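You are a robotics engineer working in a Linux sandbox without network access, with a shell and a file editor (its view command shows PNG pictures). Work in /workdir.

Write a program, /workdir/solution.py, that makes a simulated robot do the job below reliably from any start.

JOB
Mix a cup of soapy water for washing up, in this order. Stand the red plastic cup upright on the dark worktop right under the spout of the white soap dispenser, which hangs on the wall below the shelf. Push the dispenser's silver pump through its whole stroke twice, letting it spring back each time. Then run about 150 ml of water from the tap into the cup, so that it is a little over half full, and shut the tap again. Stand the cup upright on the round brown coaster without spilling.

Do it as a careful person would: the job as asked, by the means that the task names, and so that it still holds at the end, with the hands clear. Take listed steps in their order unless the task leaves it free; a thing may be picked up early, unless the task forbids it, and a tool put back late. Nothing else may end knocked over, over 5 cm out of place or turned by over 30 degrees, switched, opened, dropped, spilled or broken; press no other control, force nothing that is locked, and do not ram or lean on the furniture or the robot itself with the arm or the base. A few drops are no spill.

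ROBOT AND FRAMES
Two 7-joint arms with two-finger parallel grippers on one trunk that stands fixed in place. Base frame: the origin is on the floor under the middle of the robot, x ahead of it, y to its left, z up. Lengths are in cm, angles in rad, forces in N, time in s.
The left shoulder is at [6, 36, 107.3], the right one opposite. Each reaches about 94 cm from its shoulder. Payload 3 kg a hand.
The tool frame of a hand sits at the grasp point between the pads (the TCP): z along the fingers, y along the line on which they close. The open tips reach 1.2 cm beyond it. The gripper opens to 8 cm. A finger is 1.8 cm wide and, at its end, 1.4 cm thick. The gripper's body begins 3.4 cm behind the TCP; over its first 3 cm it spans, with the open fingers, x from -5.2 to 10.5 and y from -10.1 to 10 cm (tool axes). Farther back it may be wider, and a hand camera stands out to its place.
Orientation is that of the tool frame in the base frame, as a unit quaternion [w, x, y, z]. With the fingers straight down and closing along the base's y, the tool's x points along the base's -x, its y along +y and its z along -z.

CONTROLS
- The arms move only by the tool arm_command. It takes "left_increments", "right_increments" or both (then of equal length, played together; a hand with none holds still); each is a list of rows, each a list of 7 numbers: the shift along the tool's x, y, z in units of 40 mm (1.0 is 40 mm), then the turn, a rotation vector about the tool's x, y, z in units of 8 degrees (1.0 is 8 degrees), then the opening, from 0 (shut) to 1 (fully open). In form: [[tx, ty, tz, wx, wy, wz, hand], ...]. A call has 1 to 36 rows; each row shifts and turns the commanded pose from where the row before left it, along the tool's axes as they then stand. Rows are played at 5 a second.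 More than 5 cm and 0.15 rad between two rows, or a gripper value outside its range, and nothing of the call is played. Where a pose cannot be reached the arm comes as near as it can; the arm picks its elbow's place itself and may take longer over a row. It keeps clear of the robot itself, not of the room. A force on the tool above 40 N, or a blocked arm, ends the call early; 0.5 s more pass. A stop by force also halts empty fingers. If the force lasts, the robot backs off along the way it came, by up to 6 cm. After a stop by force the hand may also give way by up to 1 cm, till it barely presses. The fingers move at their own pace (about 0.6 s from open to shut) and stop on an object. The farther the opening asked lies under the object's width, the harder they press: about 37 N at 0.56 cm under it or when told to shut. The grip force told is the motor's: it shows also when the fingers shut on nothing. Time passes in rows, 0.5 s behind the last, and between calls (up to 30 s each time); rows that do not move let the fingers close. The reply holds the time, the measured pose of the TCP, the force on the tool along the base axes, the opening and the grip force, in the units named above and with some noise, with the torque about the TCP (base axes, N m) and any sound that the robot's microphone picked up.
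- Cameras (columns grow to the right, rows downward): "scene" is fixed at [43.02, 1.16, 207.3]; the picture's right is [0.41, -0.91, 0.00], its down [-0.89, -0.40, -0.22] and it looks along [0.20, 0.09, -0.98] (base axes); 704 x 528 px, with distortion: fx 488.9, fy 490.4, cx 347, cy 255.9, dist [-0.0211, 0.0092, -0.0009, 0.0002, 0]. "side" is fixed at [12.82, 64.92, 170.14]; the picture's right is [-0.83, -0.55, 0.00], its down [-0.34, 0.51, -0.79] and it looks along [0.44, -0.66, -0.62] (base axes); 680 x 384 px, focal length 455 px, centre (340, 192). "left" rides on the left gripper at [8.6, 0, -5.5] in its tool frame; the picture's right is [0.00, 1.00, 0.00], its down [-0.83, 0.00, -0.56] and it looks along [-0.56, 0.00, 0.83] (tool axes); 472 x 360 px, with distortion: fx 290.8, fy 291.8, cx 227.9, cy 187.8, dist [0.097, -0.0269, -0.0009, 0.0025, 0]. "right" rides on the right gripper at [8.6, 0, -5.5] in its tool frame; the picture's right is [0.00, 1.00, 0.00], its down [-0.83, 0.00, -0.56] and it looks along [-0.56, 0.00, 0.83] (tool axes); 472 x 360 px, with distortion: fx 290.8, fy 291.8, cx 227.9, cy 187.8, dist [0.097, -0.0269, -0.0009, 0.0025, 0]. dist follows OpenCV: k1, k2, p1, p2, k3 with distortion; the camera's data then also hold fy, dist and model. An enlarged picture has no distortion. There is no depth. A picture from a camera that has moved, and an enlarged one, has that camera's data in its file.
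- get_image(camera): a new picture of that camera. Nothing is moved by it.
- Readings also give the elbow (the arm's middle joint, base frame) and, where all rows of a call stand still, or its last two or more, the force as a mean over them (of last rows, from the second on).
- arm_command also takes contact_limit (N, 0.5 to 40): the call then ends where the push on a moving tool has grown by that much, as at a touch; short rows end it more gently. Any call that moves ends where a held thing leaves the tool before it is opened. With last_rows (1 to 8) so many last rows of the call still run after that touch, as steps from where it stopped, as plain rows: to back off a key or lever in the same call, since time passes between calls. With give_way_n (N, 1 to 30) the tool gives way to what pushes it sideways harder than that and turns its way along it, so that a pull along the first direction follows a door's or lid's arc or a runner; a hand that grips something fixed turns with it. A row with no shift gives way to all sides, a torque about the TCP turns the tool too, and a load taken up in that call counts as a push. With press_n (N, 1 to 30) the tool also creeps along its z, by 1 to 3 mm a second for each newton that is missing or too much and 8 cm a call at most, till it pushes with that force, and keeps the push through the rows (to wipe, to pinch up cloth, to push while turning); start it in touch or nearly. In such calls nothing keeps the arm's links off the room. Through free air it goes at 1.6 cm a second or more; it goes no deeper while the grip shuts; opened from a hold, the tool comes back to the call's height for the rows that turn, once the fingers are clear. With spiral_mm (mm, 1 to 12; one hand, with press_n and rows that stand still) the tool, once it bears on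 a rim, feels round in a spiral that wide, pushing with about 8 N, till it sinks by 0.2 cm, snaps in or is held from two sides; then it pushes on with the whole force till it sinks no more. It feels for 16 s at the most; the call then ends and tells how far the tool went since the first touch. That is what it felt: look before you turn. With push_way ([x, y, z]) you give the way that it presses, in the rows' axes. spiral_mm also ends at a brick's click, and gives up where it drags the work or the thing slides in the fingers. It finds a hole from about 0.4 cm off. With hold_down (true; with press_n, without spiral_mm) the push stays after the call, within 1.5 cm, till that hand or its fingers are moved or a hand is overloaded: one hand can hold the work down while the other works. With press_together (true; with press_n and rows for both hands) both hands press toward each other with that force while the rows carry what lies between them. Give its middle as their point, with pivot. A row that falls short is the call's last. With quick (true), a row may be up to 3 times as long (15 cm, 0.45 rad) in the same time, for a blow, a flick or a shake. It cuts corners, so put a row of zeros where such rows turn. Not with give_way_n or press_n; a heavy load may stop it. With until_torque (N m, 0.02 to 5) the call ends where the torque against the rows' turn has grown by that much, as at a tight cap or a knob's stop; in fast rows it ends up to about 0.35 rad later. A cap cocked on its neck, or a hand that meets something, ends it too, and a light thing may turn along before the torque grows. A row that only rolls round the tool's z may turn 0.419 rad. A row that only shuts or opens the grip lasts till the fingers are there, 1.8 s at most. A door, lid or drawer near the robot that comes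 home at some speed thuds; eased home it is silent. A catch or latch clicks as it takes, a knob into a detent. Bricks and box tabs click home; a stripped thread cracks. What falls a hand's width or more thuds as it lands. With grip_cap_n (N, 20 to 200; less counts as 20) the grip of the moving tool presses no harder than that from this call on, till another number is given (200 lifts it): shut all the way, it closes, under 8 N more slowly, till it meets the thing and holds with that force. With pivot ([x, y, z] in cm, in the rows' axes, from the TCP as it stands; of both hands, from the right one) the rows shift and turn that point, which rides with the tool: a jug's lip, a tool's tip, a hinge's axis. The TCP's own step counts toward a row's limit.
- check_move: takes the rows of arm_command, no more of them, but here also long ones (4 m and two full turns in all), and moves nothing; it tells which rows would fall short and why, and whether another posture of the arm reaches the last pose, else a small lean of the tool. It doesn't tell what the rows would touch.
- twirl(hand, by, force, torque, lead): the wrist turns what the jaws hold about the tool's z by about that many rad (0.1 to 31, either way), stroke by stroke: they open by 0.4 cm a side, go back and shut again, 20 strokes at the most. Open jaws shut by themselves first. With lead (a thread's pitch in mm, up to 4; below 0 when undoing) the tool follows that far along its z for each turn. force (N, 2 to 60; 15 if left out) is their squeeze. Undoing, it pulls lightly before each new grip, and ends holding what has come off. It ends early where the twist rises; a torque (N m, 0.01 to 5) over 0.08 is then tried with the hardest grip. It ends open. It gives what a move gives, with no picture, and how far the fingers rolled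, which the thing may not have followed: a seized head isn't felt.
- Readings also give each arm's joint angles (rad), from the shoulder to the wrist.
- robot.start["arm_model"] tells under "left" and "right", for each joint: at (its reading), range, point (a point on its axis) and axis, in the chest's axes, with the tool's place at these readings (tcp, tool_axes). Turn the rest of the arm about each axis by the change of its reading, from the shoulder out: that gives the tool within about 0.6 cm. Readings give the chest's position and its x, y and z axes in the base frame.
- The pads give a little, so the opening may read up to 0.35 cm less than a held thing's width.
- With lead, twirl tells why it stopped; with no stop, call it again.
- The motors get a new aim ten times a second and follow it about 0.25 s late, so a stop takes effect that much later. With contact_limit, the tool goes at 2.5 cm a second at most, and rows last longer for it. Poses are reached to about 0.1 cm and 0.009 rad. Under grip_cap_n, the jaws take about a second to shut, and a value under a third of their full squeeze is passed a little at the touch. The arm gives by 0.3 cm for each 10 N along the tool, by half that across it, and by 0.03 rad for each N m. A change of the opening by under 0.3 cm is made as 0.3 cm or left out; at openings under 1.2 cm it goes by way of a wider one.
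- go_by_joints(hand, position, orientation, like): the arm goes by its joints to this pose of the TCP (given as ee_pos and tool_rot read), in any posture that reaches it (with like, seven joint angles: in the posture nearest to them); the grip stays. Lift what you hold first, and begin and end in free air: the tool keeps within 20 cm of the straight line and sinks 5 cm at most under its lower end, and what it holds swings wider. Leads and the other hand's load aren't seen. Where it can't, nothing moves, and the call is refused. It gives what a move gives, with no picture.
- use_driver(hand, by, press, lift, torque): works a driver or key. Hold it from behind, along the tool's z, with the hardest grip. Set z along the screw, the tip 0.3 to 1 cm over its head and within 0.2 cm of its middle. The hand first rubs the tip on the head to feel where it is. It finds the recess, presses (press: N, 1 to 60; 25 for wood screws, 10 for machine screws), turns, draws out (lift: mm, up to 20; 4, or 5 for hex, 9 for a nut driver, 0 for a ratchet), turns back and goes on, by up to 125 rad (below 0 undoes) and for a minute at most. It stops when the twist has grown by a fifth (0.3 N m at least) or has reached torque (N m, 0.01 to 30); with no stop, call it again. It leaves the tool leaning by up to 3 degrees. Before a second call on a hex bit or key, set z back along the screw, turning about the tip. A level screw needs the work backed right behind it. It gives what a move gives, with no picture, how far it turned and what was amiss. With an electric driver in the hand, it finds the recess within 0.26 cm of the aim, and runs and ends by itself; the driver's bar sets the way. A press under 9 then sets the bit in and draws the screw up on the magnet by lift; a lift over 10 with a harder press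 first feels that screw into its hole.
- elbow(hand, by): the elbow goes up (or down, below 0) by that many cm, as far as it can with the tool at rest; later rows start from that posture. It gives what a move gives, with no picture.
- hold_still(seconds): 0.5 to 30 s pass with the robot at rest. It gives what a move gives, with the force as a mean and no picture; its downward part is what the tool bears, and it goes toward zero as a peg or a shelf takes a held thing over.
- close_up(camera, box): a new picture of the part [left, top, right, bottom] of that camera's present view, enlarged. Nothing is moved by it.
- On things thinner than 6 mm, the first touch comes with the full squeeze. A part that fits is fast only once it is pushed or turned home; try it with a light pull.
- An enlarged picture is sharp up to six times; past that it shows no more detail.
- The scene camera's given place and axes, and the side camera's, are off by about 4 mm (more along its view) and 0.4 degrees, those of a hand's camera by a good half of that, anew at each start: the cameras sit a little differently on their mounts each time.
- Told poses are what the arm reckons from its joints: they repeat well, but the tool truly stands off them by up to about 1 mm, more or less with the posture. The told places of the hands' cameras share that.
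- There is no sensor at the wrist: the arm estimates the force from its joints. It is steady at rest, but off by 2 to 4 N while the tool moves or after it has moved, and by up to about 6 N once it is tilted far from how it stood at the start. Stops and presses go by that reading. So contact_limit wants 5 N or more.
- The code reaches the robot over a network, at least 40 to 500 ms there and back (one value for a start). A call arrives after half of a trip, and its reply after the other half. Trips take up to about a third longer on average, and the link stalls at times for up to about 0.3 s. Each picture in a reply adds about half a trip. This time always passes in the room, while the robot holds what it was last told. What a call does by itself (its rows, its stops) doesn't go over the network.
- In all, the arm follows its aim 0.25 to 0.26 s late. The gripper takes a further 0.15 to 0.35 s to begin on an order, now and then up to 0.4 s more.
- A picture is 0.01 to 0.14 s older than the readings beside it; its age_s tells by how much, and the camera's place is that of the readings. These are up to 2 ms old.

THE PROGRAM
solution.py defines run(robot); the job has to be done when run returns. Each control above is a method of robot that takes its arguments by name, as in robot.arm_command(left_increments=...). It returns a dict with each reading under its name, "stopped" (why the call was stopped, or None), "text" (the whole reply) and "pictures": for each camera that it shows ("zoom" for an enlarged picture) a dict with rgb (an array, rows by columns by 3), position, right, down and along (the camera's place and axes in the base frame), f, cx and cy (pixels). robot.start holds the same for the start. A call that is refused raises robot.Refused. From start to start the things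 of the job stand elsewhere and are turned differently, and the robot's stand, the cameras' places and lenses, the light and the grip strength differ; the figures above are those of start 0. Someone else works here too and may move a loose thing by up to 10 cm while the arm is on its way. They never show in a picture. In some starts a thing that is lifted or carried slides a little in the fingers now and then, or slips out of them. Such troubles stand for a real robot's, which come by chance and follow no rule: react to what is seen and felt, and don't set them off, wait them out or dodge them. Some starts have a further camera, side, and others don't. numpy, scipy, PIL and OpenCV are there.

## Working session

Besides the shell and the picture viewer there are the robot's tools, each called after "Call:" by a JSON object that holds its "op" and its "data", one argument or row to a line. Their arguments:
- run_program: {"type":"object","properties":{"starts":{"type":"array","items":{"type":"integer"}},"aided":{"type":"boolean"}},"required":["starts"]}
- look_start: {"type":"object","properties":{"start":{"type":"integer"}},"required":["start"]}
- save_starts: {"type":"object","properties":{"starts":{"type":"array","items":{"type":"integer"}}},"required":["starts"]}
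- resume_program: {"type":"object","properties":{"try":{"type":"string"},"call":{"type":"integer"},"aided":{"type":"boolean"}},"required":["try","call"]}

Start 0 reads:
clock: 0.0
left_ee_pos: [34.55, 22.15, 145.52]
left_tool_rot: [0.0, 0.001, 1.0, 0.001]
left_ft_force: [0.0, 0.0, 0.0]
left_ft_torque: [0.0, 0.0, 0.0]
left_finger_gap: 8.0
left_finger_force: 0.1
left_joint angles: [0.162, -0.443, 0.162, 1.463, 0.08, 2.115, 0.351]
left_elbow: [-0.31, 35.71, 139.29]
right_ee_pos: [39.54, -10.86, 141.54]
right_tool_rot: [0.0, 0.0, 1.0, 0.0]
right_ft_force: [0.0, 0.0, 0.0]
right_ft_torque: [0.0, 0.0, 0.0]
right_finger_gap: 8.0
right_finger_force: 0.0
right_joint angles: [0.403, -0.237, 0.185, 1.41, 0.047, 1.963, 0.6]
right_elbow: [5.8, -34.39, 139.9]
chest position: [-0.01, -0.0, 107.28]
chest axes: [[1.0, -0.0002, 0.0], [0.0002, 1.0, 0.0], [0.0, 0.0, 1.0]]
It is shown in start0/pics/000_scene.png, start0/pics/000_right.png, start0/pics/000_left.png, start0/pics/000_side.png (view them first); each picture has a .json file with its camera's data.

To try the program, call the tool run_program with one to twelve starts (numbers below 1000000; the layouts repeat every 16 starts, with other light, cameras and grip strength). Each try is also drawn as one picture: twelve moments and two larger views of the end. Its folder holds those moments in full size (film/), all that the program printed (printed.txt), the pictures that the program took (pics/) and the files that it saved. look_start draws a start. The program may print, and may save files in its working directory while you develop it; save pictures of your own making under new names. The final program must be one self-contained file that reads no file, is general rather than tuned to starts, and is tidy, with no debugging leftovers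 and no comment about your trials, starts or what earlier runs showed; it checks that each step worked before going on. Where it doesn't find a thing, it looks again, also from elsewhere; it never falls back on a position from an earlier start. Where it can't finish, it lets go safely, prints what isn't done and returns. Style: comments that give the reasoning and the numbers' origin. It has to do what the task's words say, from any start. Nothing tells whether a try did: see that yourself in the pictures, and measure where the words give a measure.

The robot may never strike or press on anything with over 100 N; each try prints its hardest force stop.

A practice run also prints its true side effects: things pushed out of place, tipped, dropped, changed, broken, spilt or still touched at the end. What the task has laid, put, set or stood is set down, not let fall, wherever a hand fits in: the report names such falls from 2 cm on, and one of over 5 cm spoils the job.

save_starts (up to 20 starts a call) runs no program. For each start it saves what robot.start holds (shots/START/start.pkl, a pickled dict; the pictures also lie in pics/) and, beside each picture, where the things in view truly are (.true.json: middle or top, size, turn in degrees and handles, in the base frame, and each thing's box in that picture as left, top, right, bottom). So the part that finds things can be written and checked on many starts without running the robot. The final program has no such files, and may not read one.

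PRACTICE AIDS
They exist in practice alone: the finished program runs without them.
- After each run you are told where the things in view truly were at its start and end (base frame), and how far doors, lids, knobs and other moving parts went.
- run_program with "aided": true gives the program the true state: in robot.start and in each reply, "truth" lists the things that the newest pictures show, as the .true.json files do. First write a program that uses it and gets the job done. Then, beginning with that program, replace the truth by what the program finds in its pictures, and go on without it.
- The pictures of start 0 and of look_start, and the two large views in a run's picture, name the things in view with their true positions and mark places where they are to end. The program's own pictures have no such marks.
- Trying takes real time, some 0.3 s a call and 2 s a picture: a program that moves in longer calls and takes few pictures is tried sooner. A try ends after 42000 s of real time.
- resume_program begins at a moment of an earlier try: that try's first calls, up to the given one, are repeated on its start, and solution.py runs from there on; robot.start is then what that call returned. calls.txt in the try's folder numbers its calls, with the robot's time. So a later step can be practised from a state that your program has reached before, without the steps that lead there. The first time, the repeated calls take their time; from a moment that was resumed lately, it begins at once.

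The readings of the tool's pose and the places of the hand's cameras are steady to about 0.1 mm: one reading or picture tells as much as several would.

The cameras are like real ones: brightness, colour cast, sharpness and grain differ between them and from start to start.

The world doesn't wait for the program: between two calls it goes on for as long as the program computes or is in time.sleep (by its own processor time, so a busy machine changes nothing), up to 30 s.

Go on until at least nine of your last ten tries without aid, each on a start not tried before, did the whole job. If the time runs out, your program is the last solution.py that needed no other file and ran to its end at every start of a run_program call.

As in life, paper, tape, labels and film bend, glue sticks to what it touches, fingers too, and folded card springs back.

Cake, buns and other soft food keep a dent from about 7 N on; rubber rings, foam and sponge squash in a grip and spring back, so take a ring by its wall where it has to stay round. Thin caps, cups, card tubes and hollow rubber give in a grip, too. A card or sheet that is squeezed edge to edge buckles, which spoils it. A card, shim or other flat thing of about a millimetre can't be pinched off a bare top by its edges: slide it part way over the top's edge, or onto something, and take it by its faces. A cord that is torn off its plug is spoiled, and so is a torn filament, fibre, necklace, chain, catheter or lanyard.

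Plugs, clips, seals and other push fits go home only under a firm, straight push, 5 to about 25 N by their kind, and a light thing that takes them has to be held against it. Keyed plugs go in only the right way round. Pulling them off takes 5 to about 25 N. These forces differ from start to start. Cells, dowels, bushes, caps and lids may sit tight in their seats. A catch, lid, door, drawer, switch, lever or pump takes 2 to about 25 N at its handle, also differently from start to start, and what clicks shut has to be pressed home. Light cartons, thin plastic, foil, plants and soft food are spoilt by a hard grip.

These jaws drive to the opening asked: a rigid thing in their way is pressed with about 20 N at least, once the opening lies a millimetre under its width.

```bash
cd /workdir; ls -laR . | head -50; cat start0/pics/*.json; nproc; free -g; python3 -c "import cv2, scipy, numpy; print(cv2.__version__, scipy.__version__, numpy.__version__)"
```

```text
.:
total 16
drwxr-xr-x  4 agent agent 4096 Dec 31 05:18 .
drwxr-xr-x 22 root  root  4096 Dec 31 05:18 ..
drwxr-xr-x  2 agent agent 4096 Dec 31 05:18 pics
drwxr-xr-x  3 agent agent 4096 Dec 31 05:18 start0

./pics:
total 8
drwxr-xr-x 2 agent agent 4096 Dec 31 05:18 .
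drwxr-xr-x 4 agent agent 4096 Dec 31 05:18 ..

./start0:
total 12
drwxr-xr-x 3 agent agent 4096 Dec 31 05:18 .
drwxr-xr-x 4 agent agent 4096 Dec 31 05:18 ..
drwxr-xr-x 2 agent agent 4096 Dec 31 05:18 pics

./start0/pics:
total 1600
drwxr-xr-x 2 agent agent   4096 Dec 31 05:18 .
drwxr-xr-x 3 agent agent   4096 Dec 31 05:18 ..
-rw-r--r-- 1 agent agent    270 Jan  1  1970 000_left.json
-rw-r--r-- 1 agent agent 274777 Jan  1  1970 000_left.png
-rw-r--r-- 1 agent agent    274 Jan  1  1970 000_right.json
-rw-r--r-- 1 agent agent 278972 Jan  1  1970 000_right.png
-rw-r--r-- 1 agent agent    272 Jan  1  1970 000_scene.json
-rw-r--r-- 1 agent agent 583382 Jan  1  1970 000_scene.png
-rw-r--r-- 1 agent agent    197 Jan  1  1970 000_side.json
-rw-r--r-- 1 agent agent 463719 Jan  1  1970 000_side.png
{"position": [26.0, 22.16, 150.99], "right": [0.001, 1.0, 0.0001], "down": [0.8271, -0.0009, 0.5621], "along": [0.5621, -0.0004, -0.8271], "f": 290.8, "cx": 227.9, "cy": 187.8, "fy": 291.8, "dist": [0.097, -0.0269, -0.0009, 0.0025, 0], "model": "radial", "age_s": 0.043}{"position": [30.96, -10.84, 146.97], "right": [-0.0005, 1.0, -0.0006], "down": [0.8268, 0.0008, 0.5625], "along": [0.5625, -0.0002, -0.8268], "f": 290.8, "cx": 227.9, "cy": 187.8, "fy": 291.8, "dist": [0.097, -0.0269, -0.0009, 0.0025, 0], "model": "radial", "age_s": 0.033}{"position": [43.02, 1.16, 207.3], "right": [0.411, -0.9116, 0.0], "down": [-0.8902, -0.4013, -0.2156], "along": [0.1966, 0.0886, -0.9765], "f": 488.9, "cx": 347.0, "cy": 255.9, "fy": 490.4, "dist": [-0.0211, 0.0092, -0.0009, 0.0002, 0], "model": "radial", "age_s": 0.038}{"position": [12.82, 64.92, 170.14], "right": [-0.8337, -0.5522, 0.0], "down": [-0.3399, 0.5131, -0.7882], "along": [0.4353, -0.6571, -0.6154], "f": 454.7, "cx": 340.0, "cy": 192.0, "age_s":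 0.048}2
               total        used        free      shared  buff/cache   available
Mem:               3           0           3           0           0           3
Swap:              0           0           0
4.12.0 1.16.1 2.3.5
```

View /workdir/start0/pics/000_scene.png

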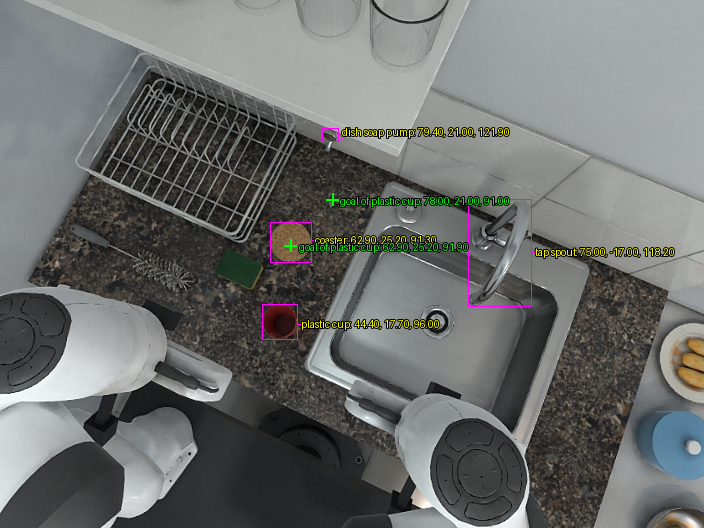

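View /workdir/start0/pics/000_side.png

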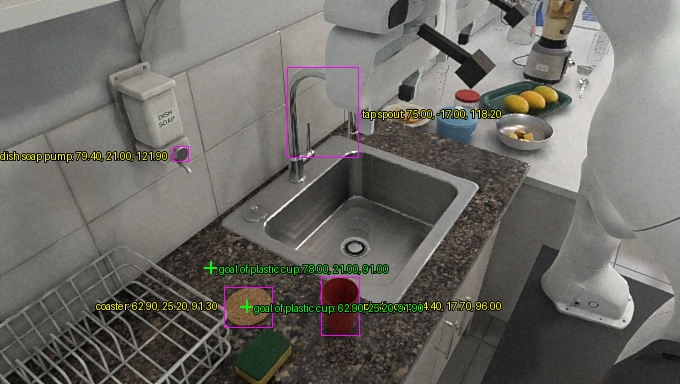

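View /workdir/start0/pics/000_left.png

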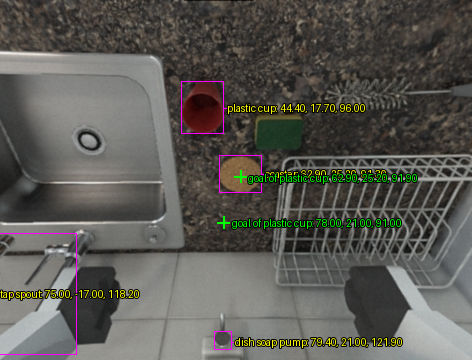

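View /workdir/start0/pics/000_right.png

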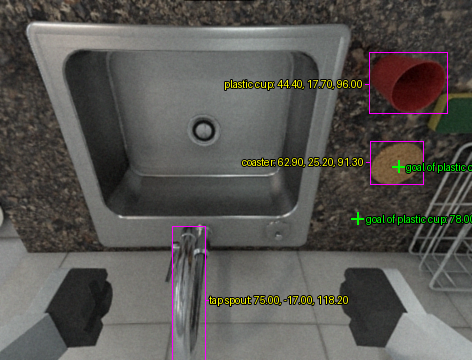

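Call:
{"op": "save_starts", "data": {
  "starts": [0,1,2,3,4,5,6,7,8,9,10,11,12,13,14,15]
}}

```text
shots/0: start.pkl, pics/000_scene.true.json, pics/000_right.true.json, pics/000_left.true.json, pics/000_side.true.json
shots/1: start.pkl, pics/000_scene.true.json, pics/000_right.true.json, pics/000_left.true.json, pics/000_side.true.json
shots/2: start.pkl, pics/000_scene.true.json, pics/000_right.true.json, pics/000_left.true.json, pics/000_side.true.json
shots/3: start.pkl, pics/000_scene.true.json, pics/000_right.true.json, pics/000_left.true.json, pics/000_side.true.json
shots/4: start.pkl, pics/000_scene.true.json, pics/000_right.true.json, pics/000_left.true.json, pics/000_side.true.json
shots/5: start.pkl, pics/000_scene.true.json, pics/000_right.true.json, pics/000_left.true.json, pics/000_side.true.json
shots/6: start.pkl, pics/000_scene.true.json, pics/000_right.true.json, pics/000_left.true.json, pics/000_side.true.json
shots/7: start.pkl, pics/000_scene.true.json, pics/000_right.true.json, pics/000_left.true.json, pics/000_side.true.json
shots/8: start.pkl, pics/000_scene.true.json, pics/000_right.true.json, pics/000_left.true.json, pics/000_side.true.json
shots/9: start.pkl, pics/000_scene.true.json, pics/000_right.true.json, pics/000_left.true.json, pics/000_side.true.json
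shots/10: start.pkl, pics/000_scene.true.json, pics/000_right.true.json, pics/000_left.true.json, pics/000_side.true.json
shots/11: start.pkl, pics/000_scene.true.json, pics/000_right.true.json, pics/000_left.true.json, pics/000_side.true.json
shots/12: start.pkl, pics/000_scene.true.json, pics/000_right.true.json, pics/000_left.true.json, pics/000_side.true.json
shots/13: start.pkl, pics/000_scene.true.json, pics/000_right.true.json, pics/000_left.true.json, pics/000_side.true.json
shots/14: start.pkl, pics/000_scene.true.json, pics/000_right.true.json, pics/000_left.true.json, pics/000_side.true.json
shots/15: start.pkl, pics/000_scene.true.json, pics/000_right.true.json, pics/000_left.true.json, pics/000_side.true.json
```

```bash
cd /workdir; ls shots/0/pics; cat shots/0/pics/*.true.json; python3 -c "
import pickle
d=pickle.load(open('shots/0/start.pkl','rb'))
for k,v in d.items():
    if k=='pictures':
        for c,p in v.items(): print(c,{a:(b if a!='rgb' else b.shape) for a,b in p.items()})
    else: print(k,v)
"
```

```text
000_left.json
000_left.png
000_left.true.json
000_right.json
000_right.png
000_right.true.json
000_scene.json
000_scene.png
000_scene.true.json
000_side.json
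000_side.png
000_side.true.json
{"time_s": 0.0, "things": [{"name": "plastic cup", "centre": [44.4, 17.7, 96.0], "size": [7.4, 7.2, 10.0], "yaw": 91.0, "tilt": 0, "foot_top_z": [91.0, 101.0], "box": [181, 81, 223, 133]}, {"name": "spot under the soap dispenser", "top": [78.0, 21.0, 91.0], "size": [15.0, 15.0], "yaw": -90.0}, {"name": "dish soap pump", "centre": [79.4, 21.0, 121.9], "handles": [[78.8, 21.0, 121.9]], "moves": "slides", "axis": [1.0, 0.0, 0.0], "now": -0.0, "shut_open": [0.0, 1.1], "box": [214, 331, 231, 349]}, {"name": "coaster", "centre": [62.9, 25.2, 91.3], "size": [10.0, 10.0, 0.6], "yaw": 157.0, "tilt": 0, "foot_top_z": [91.0, 91.6], "box": [219, 155, 261, 192]}, {"name": "tap spout", "centre": [75.0, -17.0, 118.2], "handles": [[63.8, -17.0, 114.6]], "moves": "turns", "axis": [0.0, 0.0, 1.0], "pivot": [82.8, -17.0, 100.2], "now": 0.0, "shut_open": [0.0, 60.0], "box": [-25, 233, 76, 354]}]}{"time_s": 0.0, "things": [{"name": "plastic cup", "centre": [44.4, 17.7, 96.0], "size": [7.4, 7.2, 10.0], "yaw": 91.0, "tilt": 0, "foot_top_z": [91.0, 101.0], "box": [369, 52, 447, 113]}, {"name": "spot under the soap dispenser", "top": [78.0, 21.0, 91.0], "size": [15.0, 15.0], "yaw": -90.0}, {"name": "dish soap pump", "centre": [79.4, 21.0, 121.9], "handles": [[78.8, 21.0, 121.9]], "moves": "slides", "axis": [1.0, 0.0, 0.0], "now": -0.0, "shut_open": [0.0, 1.1]}, {"name": "coaster", "centre": [62.9, 25.2, 91.3], "size": [10.0, 10.0, 0.6], "yaw": 157.0, "tilt": 0, "foot_top_z": [91.0, 91.6], "box": [370, 141, 423, 184]}, {"name": "tap spout", "centre": [75.0, -17.0, 118.2], "handles": [[63.8, -17.0, 114.6]], "moves": "turns", "axis": [0.0, 0.0, 1.0], "pivot": [82.8, -17.0, 100.2], "now": 0.0, "shut_open": [0.0, 60.0], "box": [172, 226, 205, 375]}]}{"time_s": 0.0, "things":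 [{"name": "plastic cup", "centre": [44.4, 17.7, 96.0], "size": [7.4, 7.2, 10.0], "yaw": 91.0, "tilt": 0, "foot_top_z": [91.0, 101.0], "box": [262, 304, 297, 339]}, {"name": "spot under the soap dispenser", "top": [78.0, 21.0, 91.0], "size": [15.0, 15.0], "yaw": -90.0}, {"name": "dish soap pump", "centre": [79.4, 21.0, 121.9], "handles": [[78.8, 21.0, 121.9]], "moves": "slides", "axis": [1.0, 0.0, 0.0], "now": -0.0, "shut_open": [0.0, 1.1], "box": [322, 128, 338, 141]}, {"name": "coaster", "centre": [62.9, 25.2, 91.3], "size": [10.0, 10.0, 0.6], "yaw": 157.0, "tilt": 0, "foot_top_z": [91.0, 91.6], "box": [270, 222, 311, 262]}, {"name": "tap spout", "centre": [75.0, -17.0, 118.2], "handles": [[63.8, -17.0, 114.6]], "moves": "turns", "axis": [0.0, 0.0, 1.0], "pivot": [82.8, -17.0, 100.2], "now": 0.0, "shut_open": [0.0, 60.0], "box": [468, 199, 531, 306]}]}{"time_s": 0.0, "things": [{"name": "plastic cup", "centre": [44.4, 17.7, 96.0], "size": [7.4, 7.2, 10.0], "yaw": 91.0, "tilt": 0, "foot_top_z": [91.0, 101.0], "box": [321, 277, 359, 335]}, {"name": "spot under the soap dispenser", "top": [78.0, 21.0, 91.0], "size": [15.0, 15.0], "yaw": -90.0}, {"name": "dish soap pump", "centre": [79.4, 21.0, 121.9], "handles": [[78.8, 21.0, 121.9]], "moves": "slides", "axis": [1.0, 0.0, 0.0], "now": -0.0, "shut_open": [0.0, 1.1], "box": [173, 146, 188, 161]}, {"name": "coaster", "centre": [62.9, 25.2, 91.3], "size": [10.0, 10.0, 0.6], "yaw": 157.0, "tilt": 0, "foot_top_z": [91.0, 91.6], "box": [224, 287, 272, 327]}, {"name": "tap spout", "centre": [75.0, -17.0, 118.2], "handles": [[63.8, -17.0, 114.6]], "moves": "turns", "axis": [0.0, 0.0, 1.0], "pivot": [82.8, -17.0, 100.2], "now": 0.0, "shut_open": [0.0, 60.0], "box": [287, 67, 358, 157]}]}stopped None
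text clock: 0.0
left_ee_pos: [34.55, 22.15, 145.52]
left_tool_rot: [0.0, 0.001, 1.0, 0.001]
left_ft_force: [0.0, 0.0, 0.0]
left_ft_torque: [0.0, 0.0, 0.0]
left_finger_gap: 8.0
left_finger_force: 0.1
left_joint angles: [0.162, -0.443, 0.162, 1.463, 0.08, 2.115, 0.351]
left_elbow: [-0.31, 35.71, 139.29]
right_ee_pos: [39.54, -10.86, 141.54]
right_tool_rot: [0.0, 0.0, 1.0, 0.0]
right_ft_force: [0.0, 0.0, 0.0]
right_ft_torque: [0.0, 0.0, 0.0]
right_finger_gap: 8.0
right_finger_force: 0.0
right_joint angles: [0.403, -0.237, 0.185, 1.41, 0.047, 1.963, 0.6]
right_elbow: [5.8, -34.39, 139.9]
chest position: [-0.01, -0.0, 107.28]
chest axes: [[1.0, -0.0002, 0.0], [0.0002, 1.0, 0.0], [0.0, 0.0, 1.0]]
clock 0.0
left_ee_pos [34.55, 22.15, 145.52]
left_tool_rot [0.0, 0.001, 1.0, 0.001]
left_ft_force [0.0, 0.0, 0.0]
left_ft_torque [0.0, 0.0, 0.0]
left_finger_gap 8.0
left_finger_force 0.1
left_joint angles [0.162, -0.443, 0.162, 1.463, 0.08, 2.115, 0.351]
left_elbow [-0.31, 35.71, 139.29]
right_ee_pos [39.54, -10.86, 141.54]
right_tool_rot [0.0, 0.0, 1.0, 0.0]
right_ft_force [0.0, 0.0, 0.0]
right_ft_torque [0.0, 0.0, 0.0]
right_finger_gap 8.0
right_finger_force 0.0
right_joint angles [0.403, -0.237, 0.185, 1.41, 0.047, 1.963, 0.6]
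right_elbow [5.8, -34.39, 139.9]
chest position [-0.01, -0.0, 107.28]
chest axes [[1.0, -0.0002, 0.0], [0.0002, 1.0, 0.0], [0.0, 0.0, 1.0]]
scene {'position': array([ 43.02,   1.16, 207.3 ]), 'right': array([ 0.411 , -0.9116,  0.    ]), 'down': array([-0.8902, -0.4013, -0.2156]), 'along': array([ 0.1966,  0.0886, -0.9765]), 'f': 488.9, 'cx': 347.0, 'cy': 255.9, 'fy': 490.4, 'dist': array([-0.0211,  0.0092, -0.0009,  0.0002,  0.    ]), 'model': 'radial', 'age_s': 0.038, 'rgb': (528, 704, 3)}
right {'position': array([ 30.96, -10.84, 146.97]), 'right': array([-5.e-04,  1.e+00, -6.e-04]), 'down': array([8.268e-01, 8.000e-04, 5.625e-01]), 'along': array([ 5.625e-01, -2.000e-04, -8.268e-01]), 'f': 290.8, 'cx': 227.9, 'cy': 187.8, 'fy': 291.8, 'dist': array([ 0.097 , -0.0269, -0.0009,  0.0025,  0.    ]), 'model': 'radial', 'age_s': 0.033, 'rgb': (360, 472, 3)}
left {'position': array([ 26.  ,  22.16, 150.99]), 'right': array([1.e-03, 1.e+00, 1.e-04]), 'down': array([ 0.8271, -0.0009,  0.5621]), 'along': array([ 5.621e-01, -4.000e-04, -8.271e-01]), 'f': 290.8, 'cx': 227.9, 'cy': 187.8, 'fy': 291.8, 'dist': array([ 0.097 , -0.0269, -0.0009,  0.0025,  0.    ]), 'model': 'radial', 'age_s': 0.043, 'rgb': (360, 472, 3)}
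side {'position': array([ 12.82,  64.92, 170.14]), 'right': array([-0.8337, -0.5522,  0.    ]), 'down': array([-0.3399,  0.5131, -0.7882]), 'along': array([ 0.4353, -0.6571, -0.6154]), 'f': 454.7, 'cx': 340.0, 'cy': 192.0, 'age_s': 0.048, 'rgb': (384, 680, 3)}
arm_model {'left': {'at': [0.16232, -0.44244, 0.16301, 1.46276, 0.08046, 2.11569, 0.35099], 'range': [[-2.86234, 2.86234], [-1.72788, 1.72788], [-2.86234, 2.86234], [0.10472, 3.03687], [-2.86234, 2.86234], [-0.57596, 3.12414], [-3.64774, 2.07694]], 'point': [[6.0, 36.0, 0.0], [6.0, 36.0, 0.0], [-7.35, 38.19, 28.56], [-0.31, 35.68, 32.04], [26.31, 25.18, 58.95], [26.31, 25.18, 58.95], [34.56, 22.16, 48.24]], 'axis': [[0.0, 0.0, -1.0], [0.1616, 0.9869, 0.0], [0.4225, -0.0692, -0.9037], [0.3043, 0.95, 0.0695], [-0.8032, 0.2951, -0.5175], [0.3445, 0.9388, 0.0007], [0.0006, -0.001, 1.0]], 'slides': [False, False, False, False, False, False, False], 'tcp': [34.56, 22.17, 38.24], 'tool_axes': [[-1.0, 0.0007, 0.0006], [0.0007, 1.0, 0.001], [-0.0006, 0.001, -1.0]]}, 'right': {'at': [0.403, -0.23667, 0.18483, 1.41058, 0.04712, 1.9635, 0.60022], 'range': [[-2.86234, 2.86234], [-1.72788, 1.72788], [-2.86234, 2.86234], [0.10472, 3.03687], [-2.86234, 2.86234], [-0.57596, 3.12414], [-3.64774, 2.07694]], 'point': [[6.0, -36.0, 0.0], [6.0, -36.0, 0.0], [-0.81, -38.91, 30.72], [5.84, -34.42, 32.62], [32.3, -15.83, 54.92], [32.3, -15.83, 54.92], [39.55, -10.85, 44.22]], 'axis': [[0.0, 0.0, 1.0], [-0.3922, 0.9199, 0.0], [-0.2156, -0.0919, 0.9721], [-0.5499, 0.8342, -0.0431], [0.7622, 0.5222, 0.3825], [-0.5654, 0.8248, 0.0005], [-0.0005, 0.0003, -1.0]], 'slides': [False, False, False, False, False, False, False], 'tcp': [39.54, -10.85, 34.22], 'tool_axes': [[-1.0, -0.0007, 0.0005], [-0.0007, 1.0, 0.0003], [-0.0005, 0.0003, -1.0]]}}
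```

```bash
cd /workdir; mkdir -p dev; cat > dev/mont.py <<'E'
import sys,cv2,numpy as np
def mont(files,out,cols=2,scale=1.0,label=True):
    ims=[cv2.imread(f) if isinstance(f,str) else f for f in files]
    h=max(i.shape[0] for i in ims);w=max(i.shape[1] for i in ims)
    rows=(len(ims)+cols-1)//cols
    M=np.zeros((rows*h,cols*w,3),np.uint8)
    for k,i in enumerate(ims):
        i=i.copy()
        if label and isinstance(files[k],str): cv2.putText(i,files[k][-40:],(3,14),0,0.45,(0,255,255),1)
        M[k//cols*h:k//cols*h+i.shape[0],k%cols*w:k%cols*w+i.shape[1]]=i
    if scale!=1: M=cv2.resize(M,None,fx=scale,fy=scale,interpolation=cv2.INTER_AREA if scale<1 else cv2.INTER_CUBIC)
    cv2.imwrite(out,M)
if __name__=='__main__':
    mont(sys.argv[4:],sys.argv[1],int(sys.argv[2]),float(sys.argv[3]))
E
python3 dev/mont.py dev/m1.jpg 4 0.7 $(for i in $(seq 0 15); do echo shots/$i/pics/000_scene.png; done)
```

```text
(no output)
```

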